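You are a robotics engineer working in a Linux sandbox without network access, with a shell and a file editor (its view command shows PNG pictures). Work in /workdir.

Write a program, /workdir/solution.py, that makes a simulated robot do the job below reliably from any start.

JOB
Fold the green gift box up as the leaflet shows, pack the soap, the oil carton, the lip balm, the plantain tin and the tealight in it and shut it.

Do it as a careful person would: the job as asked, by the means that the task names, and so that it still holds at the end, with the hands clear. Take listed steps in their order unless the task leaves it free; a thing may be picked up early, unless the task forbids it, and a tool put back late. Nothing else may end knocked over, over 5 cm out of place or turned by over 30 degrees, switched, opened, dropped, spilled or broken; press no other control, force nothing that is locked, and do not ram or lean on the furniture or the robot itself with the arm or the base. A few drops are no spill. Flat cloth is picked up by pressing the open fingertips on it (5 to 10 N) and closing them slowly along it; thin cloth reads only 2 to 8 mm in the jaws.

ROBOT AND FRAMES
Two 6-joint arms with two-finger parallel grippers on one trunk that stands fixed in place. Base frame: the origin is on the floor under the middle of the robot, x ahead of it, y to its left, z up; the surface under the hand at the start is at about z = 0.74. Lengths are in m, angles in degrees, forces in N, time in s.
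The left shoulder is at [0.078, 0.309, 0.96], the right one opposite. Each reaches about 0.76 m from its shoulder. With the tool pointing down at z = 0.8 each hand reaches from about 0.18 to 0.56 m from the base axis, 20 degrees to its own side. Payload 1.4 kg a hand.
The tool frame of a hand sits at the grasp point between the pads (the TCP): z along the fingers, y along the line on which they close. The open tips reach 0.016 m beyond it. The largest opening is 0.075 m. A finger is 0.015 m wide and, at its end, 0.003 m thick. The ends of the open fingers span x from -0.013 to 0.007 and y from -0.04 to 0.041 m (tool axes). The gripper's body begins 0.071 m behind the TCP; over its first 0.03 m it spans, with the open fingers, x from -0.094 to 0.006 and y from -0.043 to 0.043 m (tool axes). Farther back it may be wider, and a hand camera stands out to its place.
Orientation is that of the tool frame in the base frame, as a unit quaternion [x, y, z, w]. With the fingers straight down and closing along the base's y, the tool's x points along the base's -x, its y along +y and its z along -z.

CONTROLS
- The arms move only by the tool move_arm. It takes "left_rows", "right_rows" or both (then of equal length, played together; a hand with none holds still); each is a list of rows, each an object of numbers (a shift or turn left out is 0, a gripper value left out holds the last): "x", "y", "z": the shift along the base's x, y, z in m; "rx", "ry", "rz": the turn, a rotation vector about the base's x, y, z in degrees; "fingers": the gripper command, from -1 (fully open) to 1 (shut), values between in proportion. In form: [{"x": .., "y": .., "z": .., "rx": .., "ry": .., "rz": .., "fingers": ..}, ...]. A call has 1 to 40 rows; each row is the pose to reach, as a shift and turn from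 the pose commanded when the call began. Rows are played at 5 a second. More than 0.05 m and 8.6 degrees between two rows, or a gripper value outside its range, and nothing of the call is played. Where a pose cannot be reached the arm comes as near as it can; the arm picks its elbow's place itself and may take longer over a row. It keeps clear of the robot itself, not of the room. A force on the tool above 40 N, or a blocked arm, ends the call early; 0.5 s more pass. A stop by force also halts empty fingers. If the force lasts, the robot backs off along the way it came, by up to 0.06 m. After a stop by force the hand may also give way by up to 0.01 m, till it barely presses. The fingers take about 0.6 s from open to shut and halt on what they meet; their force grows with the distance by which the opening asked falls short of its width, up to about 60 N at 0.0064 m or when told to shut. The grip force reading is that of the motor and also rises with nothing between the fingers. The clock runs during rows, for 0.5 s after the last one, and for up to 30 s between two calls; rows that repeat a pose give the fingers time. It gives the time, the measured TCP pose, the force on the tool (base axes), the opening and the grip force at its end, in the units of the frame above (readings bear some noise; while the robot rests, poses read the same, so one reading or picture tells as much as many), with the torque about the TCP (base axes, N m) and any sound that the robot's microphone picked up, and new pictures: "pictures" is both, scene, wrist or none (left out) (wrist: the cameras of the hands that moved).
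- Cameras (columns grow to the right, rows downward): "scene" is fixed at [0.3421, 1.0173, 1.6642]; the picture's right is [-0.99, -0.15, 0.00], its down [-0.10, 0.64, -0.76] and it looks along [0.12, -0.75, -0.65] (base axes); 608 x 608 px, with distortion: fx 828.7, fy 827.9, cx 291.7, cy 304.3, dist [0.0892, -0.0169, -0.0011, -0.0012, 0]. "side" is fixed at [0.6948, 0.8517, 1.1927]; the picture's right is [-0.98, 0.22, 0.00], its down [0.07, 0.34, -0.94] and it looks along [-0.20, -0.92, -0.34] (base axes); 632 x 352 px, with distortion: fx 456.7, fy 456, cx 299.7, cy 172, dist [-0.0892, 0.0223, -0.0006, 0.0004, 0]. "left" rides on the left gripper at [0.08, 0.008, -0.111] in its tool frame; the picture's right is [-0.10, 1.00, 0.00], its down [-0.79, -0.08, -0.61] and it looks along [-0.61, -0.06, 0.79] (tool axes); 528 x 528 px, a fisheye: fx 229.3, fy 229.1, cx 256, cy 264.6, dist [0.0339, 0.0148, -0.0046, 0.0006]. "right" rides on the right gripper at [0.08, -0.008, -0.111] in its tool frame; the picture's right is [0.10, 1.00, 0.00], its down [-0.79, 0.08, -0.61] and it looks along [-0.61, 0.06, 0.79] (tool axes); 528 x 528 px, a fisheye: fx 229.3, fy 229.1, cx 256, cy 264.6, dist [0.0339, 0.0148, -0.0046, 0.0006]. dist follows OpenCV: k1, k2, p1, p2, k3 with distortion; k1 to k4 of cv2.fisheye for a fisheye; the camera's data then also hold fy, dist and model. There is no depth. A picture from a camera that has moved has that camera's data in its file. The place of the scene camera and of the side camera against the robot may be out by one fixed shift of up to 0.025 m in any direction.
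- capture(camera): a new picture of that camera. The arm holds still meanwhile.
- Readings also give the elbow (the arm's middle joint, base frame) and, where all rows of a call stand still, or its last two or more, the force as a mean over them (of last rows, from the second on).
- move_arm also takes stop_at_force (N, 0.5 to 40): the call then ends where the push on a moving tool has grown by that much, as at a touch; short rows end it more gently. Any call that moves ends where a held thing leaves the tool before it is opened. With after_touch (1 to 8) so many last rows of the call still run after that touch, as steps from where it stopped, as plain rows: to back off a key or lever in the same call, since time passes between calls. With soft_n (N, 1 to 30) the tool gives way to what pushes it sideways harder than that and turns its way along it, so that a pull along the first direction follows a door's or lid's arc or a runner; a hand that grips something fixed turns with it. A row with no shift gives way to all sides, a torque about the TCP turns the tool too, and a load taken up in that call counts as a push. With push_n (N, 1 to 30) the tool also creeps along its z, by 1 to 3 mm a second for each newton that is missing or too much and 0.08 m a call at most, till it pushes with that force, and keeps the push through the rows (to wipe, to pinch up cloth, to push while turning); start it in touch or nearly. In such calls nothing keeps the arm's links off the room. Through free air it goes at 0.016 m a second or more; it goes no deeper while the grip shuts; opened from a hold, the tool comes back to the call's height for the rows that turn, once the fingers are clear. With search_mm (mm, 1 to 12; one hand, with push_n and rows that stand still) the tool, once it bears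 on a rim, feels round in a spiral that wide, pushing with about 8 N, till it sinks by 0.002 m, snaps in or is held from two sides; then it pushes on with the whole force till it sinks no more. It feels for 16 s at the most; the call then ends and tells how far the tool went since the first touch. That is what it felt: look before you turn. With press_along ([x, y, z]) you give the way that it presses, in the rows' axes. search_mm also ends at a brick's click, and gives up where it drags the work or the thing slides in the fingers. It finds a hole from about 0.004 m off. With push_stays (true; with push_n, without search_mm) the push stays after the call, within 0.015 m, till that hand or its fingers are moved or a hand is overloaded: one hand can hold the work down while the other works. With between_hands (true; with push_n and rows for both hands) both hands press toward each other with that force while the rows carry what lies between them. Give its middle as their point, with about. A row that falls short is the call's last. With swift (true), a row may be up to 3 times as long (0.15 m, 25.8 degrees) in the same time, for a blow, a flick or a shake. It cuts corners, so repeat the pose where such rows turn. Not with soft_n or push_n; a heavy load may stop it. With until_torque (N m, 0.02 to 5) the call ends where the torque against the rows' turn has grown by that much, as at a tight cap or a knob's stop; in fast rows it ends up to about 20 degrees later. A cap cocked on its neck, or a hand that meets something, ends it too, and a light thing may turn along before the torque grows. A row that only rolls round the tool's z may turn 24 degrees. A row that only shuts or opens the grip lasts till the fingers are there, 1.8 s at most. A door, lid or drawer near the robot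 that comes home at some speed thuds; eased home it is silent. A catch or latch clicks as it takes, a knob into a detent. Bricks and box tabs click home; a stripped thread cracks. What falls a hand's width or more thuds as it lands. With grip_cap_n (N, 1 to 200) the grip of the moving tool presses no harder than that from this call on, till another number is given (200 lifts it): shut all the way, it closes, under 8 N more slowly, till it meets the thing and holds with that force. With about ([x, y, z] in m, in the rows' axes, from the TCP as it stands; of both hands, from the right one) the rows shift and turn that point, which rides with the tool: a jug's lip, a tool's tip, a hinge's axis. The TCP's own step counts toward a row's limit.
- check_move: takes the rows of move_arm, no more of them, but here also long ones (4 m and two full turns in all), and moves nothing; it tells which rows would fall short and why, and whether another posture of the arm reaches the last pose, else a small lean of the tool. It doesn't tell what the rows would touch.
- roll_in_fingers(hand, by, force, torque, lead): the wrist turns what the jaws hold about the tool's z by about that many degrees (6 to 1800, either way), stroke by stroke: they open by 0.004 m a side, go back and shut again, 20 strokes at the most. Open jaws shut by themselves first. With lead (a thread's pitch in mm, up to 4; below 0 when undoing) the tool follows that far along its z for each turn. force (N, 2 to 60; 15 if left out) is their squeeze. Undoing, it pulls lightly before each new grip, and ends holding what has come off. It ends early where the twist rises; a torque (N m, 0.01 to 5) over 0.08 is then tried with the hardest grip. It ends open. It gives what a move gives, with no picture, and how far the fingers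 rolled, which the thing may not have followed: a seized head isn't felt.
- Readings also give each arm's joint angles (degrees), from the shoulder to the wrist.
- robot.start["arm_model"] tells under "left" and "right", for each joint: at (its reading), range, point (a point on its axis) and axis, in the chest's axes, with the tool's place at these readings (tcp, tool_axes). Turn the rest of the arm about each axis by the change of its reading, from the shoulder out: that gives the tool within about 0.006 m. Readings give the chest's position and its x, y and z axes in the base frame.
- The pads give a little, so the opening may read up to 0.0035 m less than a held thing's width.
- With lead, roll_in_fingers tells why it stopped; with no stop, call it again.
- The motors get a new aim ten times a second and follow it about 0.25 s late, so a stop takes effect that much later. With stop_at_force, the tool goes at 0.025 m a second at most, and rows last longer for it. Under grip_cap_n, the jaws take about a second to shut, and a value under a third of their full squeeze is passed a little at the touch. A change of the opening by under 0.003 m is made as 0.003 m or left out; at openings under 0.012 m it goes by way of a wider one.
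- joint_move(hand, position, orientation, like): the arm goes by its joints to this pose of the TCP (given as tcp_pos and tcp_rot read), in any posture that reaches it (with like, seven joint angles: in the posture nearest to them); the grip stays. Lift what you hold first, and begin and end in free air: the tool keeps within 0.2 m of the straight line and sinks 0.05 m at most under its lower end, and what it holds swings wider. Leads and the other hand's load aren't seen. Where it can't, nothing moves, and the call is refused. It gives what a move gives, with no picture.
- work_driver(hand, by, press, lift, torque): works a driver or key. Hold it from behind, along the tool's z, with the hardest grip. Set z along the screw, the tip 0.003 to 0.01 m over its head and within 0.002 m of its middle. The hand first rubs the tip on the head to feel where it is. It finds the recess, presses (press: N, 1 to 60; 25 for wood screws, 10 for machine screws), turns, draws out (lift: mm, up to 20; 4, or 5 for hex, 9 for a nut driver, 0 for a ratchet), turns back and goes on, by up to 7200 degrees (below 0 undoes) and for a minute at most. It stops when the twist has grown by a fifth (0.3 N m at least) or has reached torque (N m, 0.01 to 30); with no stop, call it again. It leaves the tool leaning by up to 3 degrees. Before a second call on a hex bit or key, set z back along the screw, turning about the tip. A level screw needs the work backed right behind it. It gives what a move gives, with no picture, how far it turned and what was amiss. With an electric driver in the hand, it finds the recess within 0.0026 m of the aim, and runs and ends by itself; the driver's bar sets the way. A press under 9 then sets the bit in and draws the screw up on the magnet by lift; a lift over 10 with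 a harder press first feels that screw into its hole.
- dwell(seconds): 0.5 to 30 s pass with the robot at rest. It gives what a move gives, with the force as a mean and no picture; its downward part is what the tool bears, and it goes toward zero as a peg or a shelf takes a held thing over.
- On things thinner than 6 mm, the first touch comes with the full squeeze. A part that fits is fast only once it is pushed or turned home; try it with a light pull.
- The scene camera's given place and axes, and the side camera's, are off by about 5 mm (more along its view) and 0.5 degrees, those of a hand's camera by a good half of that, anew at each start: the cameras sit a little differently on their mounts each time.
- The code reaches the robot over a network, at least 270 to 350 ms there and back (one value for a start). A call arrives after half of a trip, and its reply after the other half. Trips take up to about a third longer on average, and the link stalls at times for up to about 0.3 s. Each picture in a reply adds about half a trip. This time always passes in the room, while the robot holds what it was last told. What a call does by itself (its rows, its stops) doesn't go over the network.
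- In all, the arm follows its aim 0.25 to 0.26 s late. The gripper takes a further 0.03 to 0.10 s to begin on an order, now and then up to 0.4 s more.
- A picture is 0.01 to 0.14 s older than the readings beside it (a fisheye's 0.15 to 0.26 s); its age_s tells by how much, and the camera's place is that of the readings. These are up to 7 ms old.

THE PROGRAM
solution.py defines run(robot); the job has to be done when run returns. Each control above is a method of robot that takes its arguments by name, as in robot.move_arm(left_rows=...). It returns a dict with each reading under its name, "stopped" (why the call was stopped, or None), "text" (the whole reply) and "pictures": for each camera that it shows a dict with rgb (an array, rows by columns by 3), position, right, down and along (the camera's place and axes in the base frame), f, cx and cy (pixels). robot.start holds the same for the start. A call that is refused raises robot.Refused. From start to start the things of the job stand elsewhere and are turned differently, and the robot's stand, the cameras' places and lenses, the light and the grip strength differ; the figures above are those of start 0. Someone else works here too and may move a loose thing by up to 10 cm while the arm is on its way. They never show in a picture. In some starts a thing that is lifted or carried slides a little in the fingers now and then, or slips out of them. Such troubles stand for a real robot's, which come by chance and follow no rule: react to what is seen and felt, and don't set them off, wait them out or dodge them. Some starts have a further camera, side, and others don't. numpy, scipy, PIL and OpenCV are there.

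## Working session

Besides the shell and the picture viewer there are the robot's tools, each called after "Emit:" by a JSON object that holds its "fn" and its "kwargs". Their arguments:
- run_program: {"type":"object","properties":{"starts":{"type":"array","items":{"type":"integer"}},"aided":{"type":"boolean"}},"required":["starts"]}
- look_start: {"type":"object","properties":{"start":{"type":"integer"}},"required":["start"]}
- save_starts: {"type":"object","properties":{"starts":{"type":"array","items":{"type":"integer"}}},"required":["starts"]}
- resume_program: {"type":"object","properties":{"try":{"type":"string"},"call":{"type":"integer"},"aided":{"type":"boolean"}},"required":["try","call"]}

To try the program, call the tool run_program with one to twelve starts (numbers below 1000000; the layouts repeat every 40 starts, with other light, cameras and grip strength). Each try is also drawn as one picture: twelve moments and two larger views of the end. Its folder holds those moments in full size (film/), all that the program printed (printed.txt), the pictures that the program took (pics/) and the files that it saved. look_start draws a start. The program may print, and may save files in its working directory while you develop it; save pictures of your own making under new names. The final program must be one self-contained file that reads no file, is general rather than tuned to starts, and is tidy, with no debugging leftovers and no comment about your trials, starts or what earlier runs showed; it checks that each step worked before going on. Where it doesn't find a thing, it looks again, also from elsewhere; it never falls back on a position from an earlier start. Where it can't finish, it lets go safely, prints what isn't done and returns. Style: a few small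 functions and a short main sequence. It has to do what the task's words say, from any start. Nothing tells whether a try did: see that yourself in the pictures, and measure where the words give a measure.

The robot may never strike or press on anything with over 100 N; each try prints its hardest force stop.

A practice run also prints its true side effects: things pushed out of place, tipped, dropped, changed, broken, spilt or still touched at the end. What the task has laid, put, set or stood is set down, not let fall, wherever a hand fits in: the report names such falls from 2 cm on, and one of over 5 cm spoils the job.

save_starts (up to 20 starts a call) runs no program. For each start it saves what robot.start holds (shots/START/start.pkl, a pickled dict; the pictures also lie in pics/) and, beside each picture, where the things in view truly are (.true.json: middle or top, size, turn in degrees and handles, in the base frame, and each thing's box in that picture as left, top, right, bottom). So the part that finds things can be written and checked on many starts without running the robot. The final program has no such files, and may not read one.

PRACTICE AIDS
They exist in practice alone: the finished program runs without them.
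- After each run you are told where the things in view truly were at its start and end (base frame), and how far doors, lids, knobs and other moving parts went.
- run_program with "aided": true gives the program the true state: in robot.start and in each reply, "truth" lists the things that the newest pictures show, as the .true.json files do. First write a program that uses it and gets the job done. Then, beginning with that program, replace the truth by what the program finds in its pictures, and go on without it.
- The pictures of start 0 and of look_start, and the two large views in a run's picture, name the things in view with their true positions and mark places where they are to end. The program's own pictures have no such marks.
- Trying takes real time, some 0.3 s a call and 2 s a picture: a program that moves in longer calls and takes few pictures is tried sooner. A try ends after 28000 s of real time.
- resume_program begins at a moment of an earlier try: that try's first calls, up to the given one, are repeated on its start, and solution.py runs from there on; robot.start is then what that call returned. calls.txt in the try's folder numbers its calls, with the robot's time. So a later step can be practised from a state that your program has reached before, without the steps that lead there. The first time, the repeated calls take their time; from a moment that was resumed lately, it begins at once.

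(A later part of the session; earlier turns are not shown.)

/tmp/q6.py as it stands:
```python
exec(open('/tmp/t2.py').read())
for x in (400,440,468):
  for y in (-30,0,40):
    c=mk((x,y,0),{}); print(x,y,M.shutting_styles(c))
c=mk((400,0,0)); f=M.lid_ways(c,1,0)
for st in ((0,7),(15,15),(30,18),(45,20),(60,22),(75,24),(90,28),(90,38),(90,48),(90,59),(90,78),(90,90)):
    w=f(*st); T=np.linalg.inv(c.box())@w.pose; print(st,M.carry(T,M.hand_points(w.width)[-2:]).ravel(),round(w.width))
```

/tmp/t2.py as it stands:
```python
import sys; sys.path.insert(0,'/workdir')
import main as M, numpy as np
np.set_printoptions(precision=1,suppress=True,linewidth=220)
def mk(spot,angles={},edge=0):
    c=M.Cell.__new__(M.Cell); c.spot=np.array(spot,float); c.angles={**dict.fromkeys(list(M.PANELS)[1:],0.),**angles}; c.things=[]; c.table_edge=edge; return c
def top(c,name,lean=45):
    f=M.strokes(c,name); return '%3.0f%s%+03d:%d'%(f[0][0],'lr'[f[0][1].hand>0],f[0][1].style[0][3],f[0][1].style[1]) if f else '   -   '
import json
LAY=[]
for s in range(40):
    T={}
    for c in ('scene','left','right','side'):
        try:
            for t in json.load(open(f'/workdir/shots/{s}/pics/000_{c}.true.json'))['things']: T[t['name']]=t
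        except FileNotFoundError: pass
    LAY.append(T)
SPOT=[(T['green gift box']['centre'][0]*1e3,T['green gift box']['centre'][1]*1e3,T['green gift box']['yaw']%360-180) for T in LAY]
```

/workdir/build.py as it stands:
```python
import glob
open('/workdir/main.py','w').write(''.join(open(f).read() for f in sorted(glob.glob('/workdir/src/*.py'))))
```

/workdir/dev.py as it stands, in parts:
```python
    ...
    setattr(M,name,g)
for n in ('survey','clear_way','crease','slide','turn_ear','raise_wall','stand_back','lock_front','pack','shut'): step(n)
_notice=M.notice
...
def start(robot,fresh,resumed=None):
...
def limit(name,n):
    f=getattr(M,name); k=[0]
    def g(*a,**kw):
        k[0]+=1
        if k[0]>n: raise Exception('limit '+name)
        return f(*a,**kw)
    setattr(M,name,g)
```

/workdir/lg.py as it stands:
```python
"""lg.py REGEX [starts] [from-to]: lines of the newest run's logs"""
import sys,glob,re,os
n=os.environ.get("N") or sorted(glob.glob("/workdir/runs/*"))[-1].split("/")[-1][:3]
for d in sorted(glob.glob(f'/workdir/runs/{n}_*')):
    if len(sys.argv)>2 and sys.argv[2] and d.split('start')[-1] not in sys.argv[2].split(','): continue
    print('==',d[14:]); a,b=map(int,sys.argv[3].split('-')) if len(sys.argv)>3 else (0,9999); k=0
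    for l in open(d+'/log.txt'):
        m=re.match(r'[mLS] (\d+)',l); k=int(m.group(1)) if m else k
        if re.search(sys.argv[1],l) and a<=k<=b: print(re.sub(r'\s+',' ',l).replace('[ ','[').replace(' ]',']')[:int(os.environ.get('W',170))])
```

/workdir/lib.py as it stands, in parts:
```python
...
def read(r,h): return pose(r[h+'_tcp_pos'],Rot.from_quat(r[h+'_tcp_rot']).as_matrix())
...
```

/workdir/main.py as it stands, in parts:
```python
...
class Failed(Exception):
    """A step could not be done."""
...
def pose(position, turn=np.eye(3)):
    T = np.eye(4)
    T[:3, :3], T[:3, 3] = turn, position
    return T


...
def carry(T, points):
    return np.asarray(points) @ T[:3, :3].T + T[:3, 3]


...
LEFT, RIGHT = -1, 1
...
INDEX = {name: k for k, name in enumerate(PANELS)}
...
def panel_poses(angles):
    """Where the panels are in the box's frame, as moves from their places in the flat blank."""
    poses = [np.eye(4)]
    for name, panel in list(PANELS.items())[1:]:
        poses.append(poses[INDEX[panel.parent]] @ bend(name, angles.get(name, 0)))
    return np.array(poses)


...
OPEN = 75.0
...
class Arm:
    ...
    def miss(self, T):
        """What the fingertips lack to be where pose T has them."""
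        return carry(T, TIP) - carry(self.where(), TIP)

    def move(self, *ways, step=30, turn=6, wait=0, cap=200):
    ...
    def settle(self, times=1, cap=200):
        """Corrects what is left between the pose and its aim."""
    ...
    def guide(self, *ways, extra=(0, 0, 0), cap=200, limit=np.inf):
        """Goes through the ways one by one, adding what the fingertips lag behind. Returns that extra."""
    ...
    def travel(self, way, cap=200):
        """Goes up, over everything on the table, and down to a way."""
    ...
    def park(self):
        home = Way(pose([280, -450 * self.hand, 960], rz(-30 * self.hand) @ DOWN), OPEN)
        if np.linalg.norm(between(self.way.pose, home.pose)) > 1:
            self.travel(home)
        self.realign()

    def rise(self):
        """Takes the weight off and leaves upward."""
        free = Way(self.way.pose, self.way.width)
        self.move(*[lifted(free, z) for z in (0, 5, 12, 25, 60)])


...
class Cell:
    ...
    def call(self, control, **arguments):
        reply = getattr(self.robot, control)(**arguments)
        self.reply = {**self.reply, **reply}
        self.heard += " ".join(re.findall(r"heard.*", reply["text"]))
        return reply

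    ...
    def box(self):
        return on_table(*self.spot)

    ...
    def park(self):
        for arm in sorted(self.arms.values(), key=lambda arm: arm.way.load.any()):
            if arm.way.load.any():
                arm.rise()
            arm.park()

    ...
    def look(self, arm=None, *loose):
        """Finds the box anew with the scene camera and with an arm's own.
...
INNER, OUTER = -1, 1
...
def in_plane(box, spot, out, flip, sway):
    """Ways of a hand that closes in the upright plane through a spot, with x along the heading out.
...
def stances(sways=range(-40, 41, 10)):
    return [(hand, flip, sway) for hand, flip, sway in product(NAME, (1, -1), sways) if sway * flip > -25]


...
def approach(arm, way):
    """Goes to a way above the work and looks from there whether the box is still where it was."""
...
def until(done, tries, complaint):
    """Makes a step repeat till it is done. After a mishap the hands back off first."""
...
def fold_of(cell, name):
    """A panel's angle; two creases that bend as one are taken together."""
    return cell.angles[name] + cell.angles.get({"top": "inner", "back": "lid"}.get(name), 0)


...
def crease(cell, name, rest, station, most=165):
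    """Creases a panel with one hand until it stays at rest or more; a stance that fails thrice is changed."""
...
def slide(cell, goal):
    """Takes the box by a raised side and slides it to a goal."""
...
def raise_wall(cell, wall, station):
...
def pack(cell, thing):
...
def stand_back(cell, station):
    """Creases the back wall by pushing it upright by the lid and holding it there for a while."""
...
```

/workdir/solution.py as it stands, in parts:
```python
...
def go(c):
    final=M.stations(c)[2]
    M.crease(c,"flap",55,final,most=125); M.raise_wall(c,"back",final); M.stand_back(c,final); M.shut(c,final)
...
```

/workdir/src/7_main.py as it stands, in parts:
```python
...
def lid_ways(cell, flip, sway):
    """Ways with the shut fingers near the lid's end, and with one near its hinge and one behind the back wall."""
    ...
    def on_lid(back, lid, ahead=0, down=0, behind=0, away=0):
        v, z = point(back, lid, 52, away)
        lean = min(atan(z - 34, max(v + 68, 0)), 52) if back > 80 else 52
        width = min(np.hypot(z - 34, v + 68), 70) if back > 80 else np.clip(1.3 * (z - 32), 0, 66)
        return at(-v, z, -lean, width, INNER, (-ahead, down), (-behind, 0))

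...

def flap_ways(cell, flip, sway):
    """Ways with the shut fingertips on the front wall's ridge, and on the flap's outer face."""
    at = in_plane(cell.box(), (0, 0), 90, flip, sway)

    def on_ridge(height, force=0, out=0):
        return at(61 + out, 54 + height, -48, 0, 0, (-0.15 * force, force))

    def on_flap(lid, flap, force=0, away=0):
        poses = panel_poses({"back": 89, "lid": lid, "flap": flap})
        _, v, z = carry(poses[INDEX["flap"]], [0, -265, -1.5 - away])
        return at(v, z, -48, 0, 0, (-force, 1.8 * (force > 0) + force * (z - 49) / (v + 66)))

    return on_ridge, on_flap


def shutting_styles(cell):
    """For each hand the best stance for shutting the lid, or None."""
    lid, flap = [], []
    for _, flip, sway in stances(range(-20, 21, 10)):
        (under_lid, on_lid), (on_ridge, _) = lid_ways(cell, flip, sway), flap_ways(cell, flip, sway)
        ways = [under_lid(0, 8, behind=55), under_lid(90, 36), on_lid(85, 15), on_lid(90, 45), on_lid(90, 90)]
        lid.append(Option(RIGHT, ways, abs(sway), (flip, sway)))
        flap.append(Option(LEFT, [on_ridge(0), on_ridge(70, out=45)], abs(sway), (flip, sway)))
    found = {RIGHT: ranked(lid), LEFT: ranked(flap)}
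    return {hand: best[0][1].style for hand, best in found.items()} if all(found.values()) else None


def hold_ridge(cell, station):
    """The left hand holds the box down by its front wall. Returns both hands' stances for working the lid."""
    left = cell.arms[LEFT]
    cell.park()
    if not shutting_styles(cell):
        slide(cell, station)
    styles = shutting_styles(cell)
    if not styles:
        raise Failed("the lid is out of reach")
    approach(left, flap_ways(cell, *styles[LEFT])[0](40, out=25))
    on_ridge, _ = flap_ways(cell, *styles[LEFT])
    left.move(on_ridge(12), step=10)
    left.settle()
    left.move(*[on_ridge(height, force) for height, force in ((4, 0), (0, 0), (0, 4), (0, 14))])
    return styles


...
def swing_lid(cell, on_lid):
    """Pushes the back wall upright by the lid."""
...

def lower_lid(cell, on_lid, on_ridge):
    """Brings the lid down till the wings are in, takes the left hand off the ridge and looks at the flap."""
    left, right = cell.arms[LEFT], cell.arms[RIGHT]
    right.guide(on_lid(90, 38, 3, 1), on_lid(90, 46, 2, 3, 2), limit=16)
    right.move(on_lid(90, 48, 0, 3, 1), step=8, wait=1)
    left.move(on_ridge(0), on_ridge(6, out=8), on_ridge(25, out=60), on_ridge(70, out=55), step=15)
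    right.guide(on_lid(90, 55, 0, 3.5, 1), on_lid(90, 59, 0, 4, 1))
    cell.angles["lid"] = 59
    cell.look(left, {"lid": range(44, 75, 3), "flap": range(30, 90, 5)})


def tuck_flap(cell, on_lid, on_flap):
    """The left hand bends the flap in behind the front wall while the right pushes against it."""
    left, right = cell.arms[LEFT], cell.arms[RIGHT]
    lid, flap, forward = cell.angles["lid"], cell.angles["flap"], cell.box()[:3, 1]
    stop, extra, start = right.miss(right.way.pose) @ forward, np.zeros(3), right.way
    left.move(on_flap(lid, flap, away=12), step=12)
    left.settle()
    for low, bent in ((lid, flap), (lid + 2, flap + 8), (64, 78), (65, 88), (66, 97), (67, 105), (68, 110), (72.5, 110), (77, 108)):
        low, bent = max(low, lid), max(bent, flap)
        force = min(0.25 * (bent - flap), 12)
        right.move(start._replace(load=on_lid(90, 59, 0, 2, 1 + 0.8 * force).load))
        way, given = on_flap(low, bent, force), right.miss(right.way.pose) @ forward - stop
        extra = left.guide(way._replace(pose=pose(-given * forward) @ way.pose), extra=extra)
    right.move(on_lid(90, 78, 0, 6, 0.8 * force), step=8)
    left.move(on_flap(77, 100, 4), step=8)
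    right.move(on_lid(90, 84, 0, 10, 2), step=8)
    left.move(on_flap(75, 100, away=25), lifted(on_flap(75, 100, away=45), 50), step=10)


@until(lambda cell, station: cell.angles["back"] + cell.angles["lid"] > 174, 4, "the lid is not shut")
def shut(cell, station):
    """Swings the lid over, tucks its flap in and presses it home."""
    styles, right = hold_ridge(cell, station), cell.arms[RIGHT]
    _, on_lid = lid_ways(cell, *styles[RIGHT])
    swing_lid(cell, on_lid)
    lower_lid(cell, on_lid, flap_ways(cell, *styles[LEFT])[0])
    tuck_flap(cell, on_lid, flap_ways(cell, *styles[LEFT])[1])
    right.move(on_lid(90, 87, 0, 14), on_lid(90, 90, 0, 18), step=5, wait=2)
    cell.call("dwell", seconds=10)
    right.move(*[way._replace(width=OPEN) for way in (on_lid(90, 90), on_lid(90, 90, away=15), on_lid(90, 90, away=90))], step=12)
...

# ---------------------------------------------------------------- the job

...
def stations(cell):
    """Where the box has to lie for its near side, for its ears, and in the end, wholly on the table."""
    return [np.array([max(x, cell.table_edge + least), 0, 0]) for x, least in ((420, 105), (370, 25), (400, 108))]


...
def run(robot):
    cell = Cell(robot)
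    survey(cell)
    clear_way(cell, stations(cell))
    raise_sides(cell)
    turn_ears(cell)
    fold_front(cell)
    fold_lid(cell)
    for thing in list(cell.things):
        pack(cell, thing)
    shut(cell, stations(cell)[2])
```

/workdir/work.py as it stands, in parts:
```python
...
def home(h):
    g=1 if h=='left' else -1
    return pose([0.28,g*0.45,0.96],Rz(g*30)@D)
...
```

```bash
cd /workdir; python3 - <<'E'
p='src/7_main.py'; s=open(p).read()
a=s.index('def flap_ways'); b=s.index('def shutting_styles')
s=s[:a]+'''def flap_ways(cell, flip, sway):
    """Ways with the shut fingertips on the front wall's ridge, and on the flap's outer face."""
    at = in_plane(cell.box(), (0, 0), 90, flip, sway)

    def on_ridge(height, force=0, out=0, lean=48):
        return at(61 + out, 54 + height, -lean, 0, 0, (-0.15 * force, force))

    def on_flap(lid, flap, force=0, away=0):
        poses = panel_poses({"back": 89, "lid": lid, "flap": flap})
        _, v, z = carry(poses[INDEX["flap"]], [0, -266, -2.5 - away])
        return at(v, z, -30, 0, 0, (-force, 0.15 * force))

    return on_ridge, on_flap


'''+s[b:]
s=s.replace('[on_ridge(0), on_ridge(70, out=45)]','[on_ridge(0), on_ridge(70, out=45), on_ridge(0, lean=30)]')
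a=s.index('def lower_lid'); b=s.index('# ---------------------------------------------------------------- the job')
s=s[:a]+'''def lower_lid(cell, on_lid, on_ridge):
    """Brings the lid down till the wings are in, takes the left hand off the ridge and looks at the flap."""
    left, right = cell.arms[LEFT], cell.arms[RIGHT]
    right.guide(on_lid(90, 38, 3, 1), on_lid(90, 46, 2, 3, 2), limit=16)
    right.move(on_lid(90, 48, 0, 3, 1), step=8, wait=1)
    left.move(on_ridge(0), on_ridge(6, out=8), on_ridge(25, out=60), on_ridge(65, out=50, lean=30), step=15)
    right.guide(on_lid(90, 57, 0, 4, 1), on_lid(90, 64, 0, 5, 1))
    cell.angles["lid"] = 61
    cell.look(left, {"lid": range(46, 75, 3), "flap": range(30, 90, 5)})


def tuck_flap(cell, on_lid, on_flap):
    """The left hand bends the flap in behind the front wall while the right pushes against it."""
    left, right = cell.arms[LEFT], cell.arms[RIGHT]
    lid, flap, forward = cell.angles["lid"], cell.angles["flap"], cell.box()[:3, 1]
    stop, extra = right.miss(right.way.pose) @ forward, np.zeros(3)
    left.move(on_flap(lid, flap, away=12), step=12)
    left.settle()
    for low, bent, down in ((lid, flap, 4), (lid + 1, flap + 10, 3), (63, 82, 3), (64, 92, 3), (65, 101, 4), (66, 108, 4),
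                            (67, 113, 5), (71, 113, 6), (75, 112, 7), (79, 110, 8)):
        low, bent = max(low, lid), max(bent, flap)
        force = min(0.27 * (bent - flap), 12)
        right.move(on_lid(90, max(low + 2, 64), 0, down, 1 + 0.7 * force))
        way, given = on_flap(low, bent, force), right.miss(right.way.pose) @ forward - stop + 0.4 * force
        extra = left.guide(way._replace(pose=pose(-given * forward) @ way.pose), extra=extra)
    right.move(on_lid(90, 84, 0, 11, 6), step=8)
    left.move(on_flap(78, 108, 5), step=8)
    right.move(on_lid(90, 85, 0, 11, 2), step=8)
    left.move(on_flap(76, 100, away=6), on_flap(72, 100, away=25), step=10)


def press_lid(cell, on_lid, on_ridge):
    """The left hand presses the lid home near its front edge; then both hands let go."""
    left, right = cell.arms[LEFT], cell.arms[RIGHT]
    left.move(on_ridge(55, out=25, lean=30), on_ridge(50, out=-20, lean=30),
              *[on_ridge(height, force, -18, 30) for height, force in ((25, 0), (12, 3), (4, 7), (0, 12))], step=12)
    right.move(on_lid(90, 90, 0, 4, 2), step=8)
    cell.call("dwell", seconds=10)
    right.move(*[on_lid(90, 90, away=away)._replace(width=OPEN) for away in (0, 15, 90)], step=12)
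    right.park()
    left.rise()


@until(lambda cell, station: cell.angles["back"] + cell.angles["lid"] > 174, 4, "the lid is not shut")
def shut(cell, station):
    """Swings the lid over, tucks its flap in and presses it home."""
    styles = hold_ridge(cell, station)
    (_, on_lid), (on_ridge, _) = lid_ways(cell, *styles[RIGHT]), flap_ways(cell, *styles[LEFT])
    swing_lid(cell, on_lid)
    lower_lid(cell, on_lid, on_ridge)
    on_ridge, on_flap = flap_ways(cell, *styles[LEFT])
    tuck_flap(cell, on_lid, on_flap)
    press_lid(cell, on_lid, on_ridge)
    cell.arms[LEFT].travel(on_ridge(70, out=55))
    cell.look(cell.arms[LEFT], {"back": range(55, 91, 7), "lid": range(45, 91, 5)}, {"flap": range(10, 95, 6)})
    cell.park()


'''+s[b:]
open(p,'w').write(s)
E
python3 build.py; python3 /tmp/q6.py 2>&1 | head -9 | tail -3
```

```text
468 -30 {1: (1, 0), -1: (-1, 0)}
468 0 {1: (1, 0), -1: (-1, 0)}
468 40 {1: (1, 0), -1: (-1, 0)}
```

Emit:
{"fn": "resume_program", "kwargs": {"try": "074_start34", "call": 611, "aided": true}}

```text
start 34: the program ran to its end; ended at 1716 s after 176 calls; force stops 0; side effects: none; picture: runs/085_start34/film.png
truly, at the start (base frame, m): green gift box middle [0.405, 0.019, 0.741], turned 167.0 degrees; soap middle [0.338, 0.381, 0.75], turned -9.0 degrees; green gift box inside top [0.405, 0.017, 0.743], turned 167.0 degrees; oil carton middle [0.383, -0.374, 0.751], turned -83.0 degrees; lip balm middle [0.336, -0.292, 0.751], turned 177.0 degrees; plantain tin middle [0.372, 0.285, 0.749], turned -25.0 degrees; tealight middle [0.435, 0.294, 0.748], turned -90.0 degrees; green gift box right back ear middle [0.262, -0.04, 0.741], turned to 0.0 degrees (shut 90.0, open 0.0); green gift box right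 lid wing middle [0.251, -0.13, 0.741], turned to 0.0 degrees (shut 90.0, open 0.0); green gift box right front ear middle [0.304, 0.138, 0.741], turned to -0.0 degrees (shut 90.0, open 0.0); green gift box back wall middle [0.384, -0.07, 0.741], turned to -0.0 degrees (shut 90.0, open 0.0); green gift box right side middle [0.282, 0.048, 0.741], turned to 0.0 degrees (shut 90.0, open 0.0); green gift box lid middle [0.364, -0.154, 0.741], turned to 0.0 degrees (shut 90.0, open 0.0); green gift box wall top middle [0.433, 0.134, 0.741], turned to -0.0 degrees (shut 90.0, open 0.0); green gift box front wall middle [0.426, 0.107, 0.741], turned to -0.0 degrees (shut 90.0, open 0.0); green gift box inner wall middle [0.439, 0.161, 0.741], turned to 0.0 degrees (shut 90.0, open 0.0)
truly, at the end (base frame, m): green gift box middle [0.397, 0.009, 0.741], turned -180.0 degrees; soap middle [0.338, 0.381, 0.75], turned -9.0 degrees; green gift box inside top [0.397, 0.007, 0.743], turned -180.0 degrees; oil carton middle [0.383, -0.374, 0.751], turned -83.0 degrees; lip balm middle [0.293, -0.359, 0.751], turned 178.0 degrees; plantain tin middle [0.372, 0.285, 0.749], turned -25.0 degrees; tealight middle [0.435, 0.294, 0.748], turned -90.0 degrees; lid middle [0.13, 0.76, 0.974], turned -140.0 degrees; lavender oil bottle middle [0.13, 0.76, 0.94], turned -140.0 degrees; desk fan middle [0.391, 0.825, 1.099], turned -176.0 degrees; green gift box wall top middle [0.397, 0.072, 0.79], turned to 92.8 degrees (shut 90.0, open 0.0); green gift box front wall middle [0.397, 0.076, 0.766], turned to 89.4 degrees (shut 90.0, open 0.0); green gift box inner wall middle [0.397, 0.068, 0.766], turned to 86.4 degrees (shut 90.0, open 0.0); green gift box right back ear middle [0.323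, -0.055, 0.766], turned to 89.4 degrees (shut 90.0, open 0.0); green gift box lid flap middle [0.397, 0.064, 0.764], turned to 84.2 degrees (shut 90.0, open 0.0)
truly, parts that move: green gift box right back ear turns from 90 (shut) to 0 (open) degrees: 0 at the start, 0 to 90 on the way, 89.4 at the end; green gift box right lid wing turns from 90 (shut) to 0 (open) degrees: 0 at the start, 0 to 87.9 on the way, 87.9 at the end; green gift box right front ear turns from 90 (shut) to 0 (open) degrees: -0 at the start, -0 to 90.7 on the way, 89.6 at the end; green gift box back wall turns from 90 (shut) to 0 (open) degrees: -0 at the start, -0.3 to 90.5 on the way, 87.6 at the end; green gift box right side turns from 90 (shut) to 0 (open) degrees: 0 at the start, 0 to 90.5 on the way, 89.8 at the end; green gift box lid turns from 90 (shut) to 0 (open) degrees: 0 at the start, -0.1 to 95.5 on the way, 95.4 at the end; green gift box wall top turns from 90 (shut) to 0 (open) degrees: -0 at the start, -0 to 92.8 on the way, 92.8 at the end; green gift box front wall turns from 90 (shut) to 0 (open) degrees: -0 at the start, -0 to 90.5 on the way, 89.4 at the end
```

```bash
cd /workdir; W=170 python3 lg.py '^[SXBw]|lower|tuck|shut|press|guide' 34 735-999| sed 's/BAD top:[0-9\/]*//; s/err \[.*\]//' | tail -100
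```

```text
== 085_start34
m 736 t1624 move<guide r (-3 -148 53) e(3 1 2) w64 g0 
m 737 t1626 move<guide r (-3 -128 64) e(4 -0 3) w66 g0 back=59 
m 738 t1628 move<guide r (-1 -106 73) e(4 -1 2) w66 g0 lid=17 nbe=88 back=71 fbe=88 
m 739 t1629 move<guide r (-2 -82 77) e(5 -4 -0) w66 g0 lid=19 back=82 
m 740 t1631 move<guide r (-4 -60 75) e(8 -6 -4) w66 g0 lid=25 back=90 
m 741 t1632 move<guide r (-3 -52 70) e(3 -4 -4) w67 g1 lid=33 
m 742 t1634 move<guide r (-3 -46 64) e(5 -6 -4) w67 g1 lid=42 
m 743 t1635 move<lower_lid r (-3 -47 61) e(3 -2 -1) w67 g1 lid=44 
m 744 t1638 move<lower_lid l (2 106 121) e(-2 5 -2) w0 g44 
m 745 t1640 move<guide r (-3 -46 57) e(3 0 0) w64 g1 nw=87 lid=52 
m 746 t1641 move<guide r (-3 -45 53) e(4 1 1) w64 g1 lid=61 
L 749 lower_lid<shut l [142, 166] d[1. -0.7 0.1]   inner:93/87 nfe:86/91 nbe:82/90 fs:94/90 fbe:82/90 
m 750 t1646 move<tuck_flap l (-2 69 113) e(2 1 1) w0 g43 
m 751 t1648 settle<tuck_flap l (1 68 114) e(-1 2 -0) w0 g43 
m 752 t1649 move<tuck_flap r (-4 -45 52) e(3 -0 2) w64 g1 lid=63 
m 753 t1650 move<guide l (-2 65 101) e(2 -0 2) w0 g44 
m 754 t1651 move<tuck_flap r (-4 -44 52) e(3 -1 2) w64 g0 
m 755 t1652 move<guide l (-2 59 97) e(3 5 1) w0 g44 
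m 756 t1654 move<tuck_flap r (-5 -39 54) e(4 -5 -0) w64 g0 box(400 4 1) flap=66 
m 757 t1655 move<guide l (-3 57 95) e(5 10 -6) w0 g44 flap=79 
m 758 t1656 move<tuck_flap r (-5 -38 55) e(4 -7 -1) w64 g1 
m 759 t1657 move<guide l (-3 54 88) e(6 13 -8) w0 g43 box(399 6 0) lid=68 flap=95 back=87 
m 760 t1658 move<tuck_flap r (-7 -38 54) e(5 -7 -1) w61 g2 
m 761 t1660 move<guide l (-4 50 84) e(8 16 -10) w0 g44 flap=112 
m 762 t1661 move<tuck_flap r (-8 -37 54) e(7 -7 -2) w61 g1 
m 763 t1662 move<guide l (-4 48 78) e(11 19 -10) w0 g44 box(397 7 0) lid=70 flap=119 
m 764 t1663 move<tuck_flap r (-9 -37 54) e(8 -7 -2) w61 g2 inner=86 
m 765 t1664 move<guide l (-4 46 75) e(12 22 -10) w0 g43 flap=123 
m 766 t1666 move<tuck_flap r (-9 -34 54) e(8 -10 -3) w61 g0 box(397 9 0) flap=130 
m 767 t1667 move<guide l (-5 46 68) e(13 26 -11) w0 g44 
m 768 t1668 move<tuck_flap r (-9 -30 52) e(8 -12 -4) w61 g1 flap=134 back=90 
m 769 t1669 move<guide l (-5 49 62) e(13 28 -13) w0 g44 
m 770 t1671 move<tuck_flap r (-10 -29 50) e(9 -13 -3) w58 g2 box(397 11 0) lid=73 flap=130 
m 771 t1672 move<guide l (-5 52 53) e(13 27 -12) w0 g44 lid=75 
m 772 t1673 move<tuck_flap r (-9 -31 46) e(8 -11 -1) w58 g1 lid=78 flap=126 
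m 773 t1675 move<tuck_flap l (-4 54 41) e(4 -0 9) w0 g44 lid=85 flap=117 back=87 
m 774 t1676 move<tuck_flap r (-9 -35 42) e(8 -7 3) w58 g1 
m 775 t1678 move<tuck_flap l (0 82 66) e(-0 -0 2) w0 g44 box(397 9 0) lid=95 flap=86 top=93 
m 776 t1682 move<press_lid l (-7 52 45) e(7 -9 9) w0 g44 
m 777 t1684 move<press_lid r (-8 -37 38) e(7 -5 5) w56 g0 
m 779 t1698 move<press_lid r (-3 -39 112) e(1 2 3) w75 g0 
L 785 shut<run_step l [172, 152] d[1.1 -1.9 0.4]   inner:93/86 back:92/88 lid:85/95 flap:46/84 nbe:82/89 fs:94/90 fbe:82/89 
S 787 t1715 shut [400 0 0] box(397 9 0) nw=88 lid=95 nbe=89 flap=84 back=88 ns=90 fw=92 fbe=89 top=93 fs=90 front=89 inner=86 nfe=90 
wall 382 
```

```bash
cd /workdir; python3 - <<'E'
p='src/7_main.py'; s=open(p).read()
a=s.index('def tuck_flap'); b=s.index('# ---------------------------------------------------------------- the job')
s=s[:a]+'''def tuck_flap(cell, on_lid, on_flap):
    """The left hand bends the flap in behind the front wall while the right pushes against it."""
    left, right = cell.arms[LEFT], cell.arms[RIGHT]
    lid, flap, forward = cell.angles["lid"], cell.angles["flap"], cell.box()[:3, 1]
    stop, extra = right.miss(right.way.pose) @ forward, np.zeros(3)
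    left.move(on_flap(lid, flap, away=12), step=12)
    left.settle()
    for low, bent, down in ((lid, flap, 4), (lid + 1, flap + 10, 3), (63, 82, 3), (64, 92, 3), (65, 101, 4), (66, 108, 4),
                            (67, 112, 5), (71, 112, 6), (75, 111, 7), (79, 108, 7)):
        low, bent = max(low, lid), max(bent, flap)
        force = min(0.17 * (bent - flap), 10)
        right.move(on_lid(90, max(low + 2, 64), 0, down, 1 + 0.7 * force))
        way, given = on_flap(low, bent, force), right.miss(right.way.pose) @ forward - stop + 0.4 * force
        extra = left.guide(way._replace(pose=pose(-given * forward) @ way.pose), extra=extra)
    right.move(on_lid(90, 84, 0, 8, 5), step=8)
    left.move(on_flap(78, 108, 3), step=8)
    right.move(on_lid(90, 85, 0, 8, 2), step=8)
    left.move(on_flap(76, 100, away=6), on_flap(72, 100, away=25), step=10)


def see_lid(cell, on_ridge):
    cell.arms[LEFT].travel(on_ridge(70, out=55, lean=30))
    cell.look(cell.arms[LEFT], {"back": (50, 56, 62, 70, 80, 88), "lid": range(36, 97, 4)}, {"flap": range(10, 95, 6)})
    cell.park()


@until(lambda cell, station: fold_of(cell, "back") > 162, 4, "the lid's flap is not tucked in")
def tuck_lid(cell, station):
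    """Swings the lid over, tucks its flap in and holds it down for a while."""
    styles, right = hold_ridge(cell, station), cell.arms[RIGHT]
    (_, on_lid), (on_ridge, _) = lid_ways(cell, *styles[RIGHT]), flap_ways(cell, *styles[LEFT])
    swing_lid(cell, on_lid)
    lower_lid(cell, on_lid, on_ridge)
    on_ridge, on_flap = flap_ways(cell, *styles[LEFT])
    tuck_flap(cell, on_lid, on_flap)
    right.guide(*[on_lid(90, lid, 0, 8, 2) for lid in (88, 91, 92, 92)])
    cell.call("dwell", seconds=10)
    right.move(*[on_lid(90, 90, away=away)._replace(width=OPEN) for away in (0, 15, 90)], step=12)
    right.park()
    see_lid(cell, on_ridge)


@until(lambda cell, station: fold_of(cell, "back") > 176, 2, "the lid is not quite down")
def press_lid(cell, station):
    """Presses the lid flush: one fingertip bears on the lid, the other comes to rest on the front wall."""
    left, style = cell.arms[LEFT], lid_stances(cell, station)[LEFT]
    approach(left, flap_ways(cell, *style)[0](70, out=25, lean=30))
    at = in_plane(cell.box(), (0, 0), 90, *style)
    left.move(at(63, 85, 0, 26, OUTER))
    left.settle()
    left.move(*[at(63, z, 0, 26, OUTER, (0, force), (0, force)) for z, force in ((70, 0), (60, 2), (54, 4), (52, 7))], step=8)
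    cell.call("dwell", seconds=10)
    left.rise()
    see_lid(cell, flap_ways(cell, *style)[0])


'''+s[b:]
a=s.index('def hold_ridge'); b=s.index("    approach(left, flap_ways(cell, *styles[LEFT])[0](40")
s=s[:a]+'''def lid_stances(cell, station):
    """Both hands' stances for working the lid, once the box lies where there are any."""
    cell.park()
    if not shutting_styles(cell):
        slide(cell, station)
    styles = shutting_styles(cell)
    if not styles:
        raise Failed("the lid is out of reach")
    return styles


def hold_ridge(cell, station):
    """The left hand holds the box down by its front wall. Returns both hands' stances."""
    left, styles = cell.arms[LEFT], lid_stances(cell, station)
'''+s[b:]
s=s.replace('on_ridge(0, lean=30)]','on_ridge(0, lean=0)]')
s=s.replace('''    shut(cell, stations(cell)[2])''','''    tuck_lid(cell, stations(cell)[2])
    press_lid(cell, stations(cell)[2])''')
open(p,'w').write(s)
E
python3 build.py; python3 /tmp/q6.py 2>&1 | head -9 ; sed -i "s/'pack','shut'/'pack','tuck_lid','press_lid'/" dev.py; cat src/6_pack.py
```

```text
400 -30 {1: (1, 0), -1: (-1, 0)}
400 0 {1: (1, 0), -1: (-1, 0)}
400 40 {1: (1, 0), -1: (-1, 0)}
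440 -30 {1: (1, 0), -1: (-1, 0)}
440 0 {1: (1, 0), -1: (-1, 0)}
440 40 {1: (1, 0), -1: (-1, 0)}
468 -30 {1: (1, 0), -1: (-1, -10)}
468 0 {1: (1, 0), -1: (-1, 0)}
468 40 {1: (1, 0), -1: (-1, 0)}
# ---------------------------------------------------------------- packing

GRIP = 15


def things_to_pack():
    """Each with its colour, its length, width and height, and its place in the box."""
    return [Thing("soap", "yellow", (70, 44, 21), (48, 17)),
            Thing("oil carton", "purple", (84, 23, 22), (42, -31)),
            Thing("lip balm", "pink", (74, 23, 22), (-46, -31)),
            Thing("plantain tin", "blue", (40, 40, 19), (-63, 17)),
            Thing("tealight", "yellow", (38, 38, 17), (-15, 17))]


def notice(thing, views, floor=0):
    """Updates a thing's place from the best of some pictures, if one shows it. Near hand cameras count most."""
    seen = [(fit - picture.fisheye * (np.linalg.norm(camera[:2, 3] - spot[:2]) / 1200 - 0.2), fit, spot)
            for picture, camera in views for fit, spot in thing.sightings(picture, camera, floor)]
    seen = [entry for entry in seen if min(entry[:2]) > 0.6]
    if seen:
        thing.spot = max(seen, key=lambda entry: entry[0])[2]
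    return bool(seen)


def search(cell, things):
    """Looks for things, from more places if need be."""
    for x, y in ((280, 450), (380, 300), (420, 480), (360, 120)):
        cell.park()
        views = []
        for hand, arm in cell.arms.items():
            arm.travel(Way(pose([x, -y * hand, 960], rz(-30 * hand) @ DOWN), OPEN))
            views += cell.look(arm)
            arm.park()
        things = [thing for thing in things if not notice(thing, views)]
        if not things:
            return
    raise Failed(f"the {things[0].name} is nowhere to be seen")


def grip_at(spot, sway):
    """Ways that have the pads round a thing at a spot, some height above it."""
    at = in_plane(on_table(*spot), (0, 0), 90, -1, sway)
    return lambda height, width: Way(at(0, 11 + height, 0, width, 0).pose @ pose([0, 0, 8]), width)


def best_grip(cell, thing, goal):
    """The hand, the turn of the grip on the thing and the tool's sway that suit both its place and its goal."""
    turns = range(0, 360, 20) if thing.round else (0, 180)
    options = [Option(hand, [grip_at(spot, sway)(height, thing.width + room_) for height in (0, 70)
                             for spot, room_ in ((thing.spot + [0, 0, turn], 20), (goal, 8))],
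                      0.3 * abs(sway) + 0.03 * abs((thing.spot[2] + turn - goal[2] + 180) % 360 - 180), (turn, sway))
               for hand, turn, sway in product(NAME, turns, range(-30, 31, 10))]
    found = ranked(options, obstacles(cell, [thing.name])) or ranked(options)
    return found[0][1] if found else None


def holding(arm, thing):
    return abs(arm.width() - thing.width + 1) < 5


def take(cell, thing, goal):
    """Picks a thing up. Returns the arm and the tool's sway."""
    for _ in range(6):
        option, planned = best_grip(cell, thing, goal), thing.spot
        if not option:
            raise Failed(f"the {thing.name} is out of reach")
        arm, (turn, sway), wide = cell.arms[option.hand], option.style, thing.width + 20
        cell.arms[-arm.hand].park()
        arm.travel(grip_at(planned + [0, 0, turn], sway)(65, OPEN))
        if not notice(thing, cell.look(arm)[1:]):
            search(cell, [thing])
            continue
        turned = 0 if thing.round else (thing.spot[2] - planned[2] + 90) % 180 - 90
        if np.linalg.norm((thing.spot - planned)[:2]) > 20 or abs(turned) > 15:
            continue
        at = grip_at([*thing.spot[:2], planned[2] + turn + turned], sway)
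        arm.move(at(50, wide), at(28, wide), step=12)
        arm.settle()
        arm.move(at(0, wide), step=8)
        arm.settle()
        arm.move(at(0, thing.width), at(0, 0), wait=2, cap=GRIP)
        arm.move(at(30, 0), step=10, cap=GRIP)
        if holding(arm, thing):
            return arm, sway
        arm.move(at(0, 0), at(0, wide), at(40, wide), step=10, cap=GRIP)
    raise Failed(f"the {thing.name} cannot be picked up")


def bring(cell, thing, goal, floor):
    """Carries a thing to the spot that goal gives, sets it down and looks where it is."""
    arm, sway = take(cell, thing, goal())
    arm.travel(grip_at(goal(), sway)(70, 0), cap=GRIP)
    cell.look(arm)
    at, wide = grip_at(goal(), sway), thing.width + 9
    if holding(arm, thing):
        arm.move(at(floor + 28, 0), step=12, cap=GRIP)
        arm.settle(2, cap=GRIP)
        arm.move(at(floor - 1, 0), step=6, wait=1, cap=GRIP)
        arm.settle(cap=GRIP)
        arm.move(at(floor - 1, wide), at(floor + 26, wide), at(70, wide), step=10, cap=GRIP)
    arm.move(at(70, OPEN))
    if not notice(thing, cell.look(arm)[1:], floor):
        search(cell, [thing])


def distance(A, B):
    return np.linalg.norm(A[:, None, :2] - B[:, :2], axis=2).min()


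def clear_way(cell, stations):
    """Sets aside the things that the blank would meet on its way through some spots."""
    def in_the_way(thing, spot, margin):
        return distance(thing.rim(spot), swept) < margin - 25 or distance(thing.rim(spot), stays) < margin

    route = [cell.spot, *stations]
    swept = np.vstack([carry(on_table(*spot), EDGE) for a, b in zip(route, route[1:]) for spot in np.linspace(a, b, 6)])
    stays = np.vstack([carry(on_table(*spot), EDGE) for spot in stations])
    ys = [thing.spot[1] for thing in cell.things]
    grid = np.mgrid[cell.table_edge + 60:550:15, min(ys) - 60:max(ys) + 30:15].reshape(2, -1).T
    for thing in sorted(cell.things, key=lambda thing: -abs(thing.spot[1])):
        for _ in attempts(f"the {thing.name} is in the way", 3, lambda: not in_the_way(thing, thing.spot, 28)):
            others = np.vstack([other.rim() for other in cell.things if other is not thing])
            spots = (np.array([x, y, yaw]) for x, y in sorted(grid, key=lambda p: np.hypot(*(p - thing.spot[:2])))
                     for yaw in (thing.spot[2], 0))
            free = next((spot for spot in spots if not in_the_way(thing, spot, 42)
                         and distance(thing.rim(spot), others) > 28 and best_grip(cell, thing, spot)), None)
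            if free is None:
                break
            bring(cell, thing, lambda: free, 0)


def is_packed(cell, thing):
    u, v, _ = carry(np.linalg.inv(cell.box()), thing.rim()).T
    return abs(u).max() < 99 and -66 < v.min() and v.max() < 56


def pack(cell, thing):
    def slot():
        return np.array([*carry(cell.box(), [*thing.slot, 0])[:2], cell.spot[2]])

    for _ in attempts(f"the {thing.name} is not in the box", 4, lambda: is_packed(cell, thing)):
        bring(cell, thing, slot, CARD)
    cell.things.remove(thing)
```

```bash
cd /workdir; cat > solution.py <<'E'
import sys; sys.path.insert(0,'/workdir')
import dev, main as M, numpy as np
dev.limit('hold_ridge',3)
def go(c):
    final=M.stations(c)[2]
    M.crease(c,"flap",55,final,most=125); M.raise_wall(c,"back",final); M.stand_back(c,final)
    for t in list(c.things): M.pack(c,t)
    M.tuck_lid(c,final); M.press_lid(c,final)
def run(robot): dev.start(robot,M.run,go)
E
```

```text
(no output)
```

Emit:
{"fn": "resume_program", "kwargs": {"try": "074_start34", "call": 611, "aided": true}}

```text
start 34: the program ran to its end; ended at 1967 s after 315 calls; force stops 0; side effects: none; picture: runs/086_start34/film.png
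truly, at the start (base frame, m): green gift box middle [0.405, 0.019, 0.741], turned 167.0 degrees; soap middle [0.338, 0.381, 0.75], turned -9.0 degrees; green gift box inside top [0.405, 0.017, 0.743], turned 167.0 degrees; oil carton middle [0.383, -0.374, 0.751], turned -83.0 degrees; lip balm middle [0.336, -0.292, 0.751], turned 177.0 degrees; plantain tin middle [0.372, 0.285, 0.749], turned -25.0 degrees; tealight middle [0.435, 0.294, 0.748], turned -90.0 degrees; green gift box right back ear middle [0.262, -0.04, 0.741], turned to 0.0 degrees (shut 90.0, open 0.0); green gift box right lid wing middle [0.251, -0.13, 0.741], turned to 0.0 degrees (shut 90.0, open 0.0); green gift box right front ear middle [0.304, 0.138, 0.741], turned to -0.0 degrees (shut 90.0, open 0.0); green gift box back wall middle [0.384, -0.07, 0.741], turned to -0.0 degrees (shut 90.0, open 0.0); green gift box right side middle [0.282, 0.048, 0.741], turned to 0.0 degrees (shut 90.0, open 0.0); green gift box lid middle [0.364, -0.154, 0.741], turned to 0.0 degrees (shut 90.0, open 0.0); green gift box wall top middle [0.433, 0.134, 0.741], turned to -0.0 degrees (shut 90.0, open 0.0); green gift box front wall middle [0.426, 0.107, 0.741], turned to -0.0 degrees (shut 90.0, open 0.0); green gift box inner wall middle [0.439, 0.161, 0.741], turned to 0.0 degrees (shut 90.0, open 0.0)
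truly, at the end (base frame, m): green gift box middle [0.4, 0.007, 0.741], turned -179.0 degrees; soap middle [0.446, 0.027, 0.753], turned -89.0 degrees; green gift box inside top [0.4, 0.006, 0.743], turned -179.0 degrees; oil carton middle [0.436, -0.024, 0.754], turned -90.0 degrees; lip balm middle [0.357, -0.025, 0.754], turned 90.0 degrees; plantain tin middle [0.336, 0.027, 0.752], turned -34.0 degrees; tealight middle [0.385, 0.028, 0.751], turned -97.0 degrees; lid middle [0.13, 0.76, 0.974], turned -140.0 degrees; lavender oil bottle middle [0.13, 0.76, 0.94], turned -140.0 degrees; desk fan middle [0.391, 0.825, 1.099], turned -176.0 degrees; green gift box wall top middle [0.399, 0.071, 0.79], turned to 92.4 degrees (shut 90.0, open 0.0); green gift box front wall middle [0.399, 0.074, 0.766], turned to 89.4 degrees (shut 90.0, open 0.0); green gift box right back ear middle [0.327, -0.057, 0.766], turned to 89.4 degrees (shut 90.0, open 0.0); green gift box inner wall middle [0.399, 0.067, 0.766], turned to 86.8 degrees (shut 90.0, open 0.0); green gift box lid flap middle [0.399, 0.062, 0.765], turned to 84.6 degrees (shut 90.0, open 0.0)
truly, parts that move: green gift box right back ear turns from 90 (shut) to 0 (open) degrees: 0 at the start, 0 to 90 on the way, 89.4 at the end; green gift box right lid wing turns from 90 (shut) to 0 (open) degrees: 0 at the start, 0 to 87.9 on the way, 87.9 at the end; green gift box right front ear turns from 90 (shut) to 0 (open) degrees: -0 at the start, -0 to 90.2 on the way, 89.6 at the end; green gift box back wall turns from 90 (shut) to 0 (open) degrees: -0 at the start, -0.1 to 90.5 on the way, 87.6 at the end; green gift box right side turns from 90 (shut) to 0 (open) degrees: 0 at the start, 0 to 89.8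 on the way, 89.7 at the end; green gift box lid turns from 90 (shut) to 0 (open) degrees: 0 at the start, -0.1 to 95.1 on the way, 95.1 at the end; green gift box wall top turns from 90 (shut) to 0 (open) degrees: -0 at the start, -0 to 92.4 on the way, 92.4 at the end; green gift box front wall turns from 90 (shut) to 0 (open) degrees: -0 at the start, -0 to 90.5 on the way, 89.4 at the end
```

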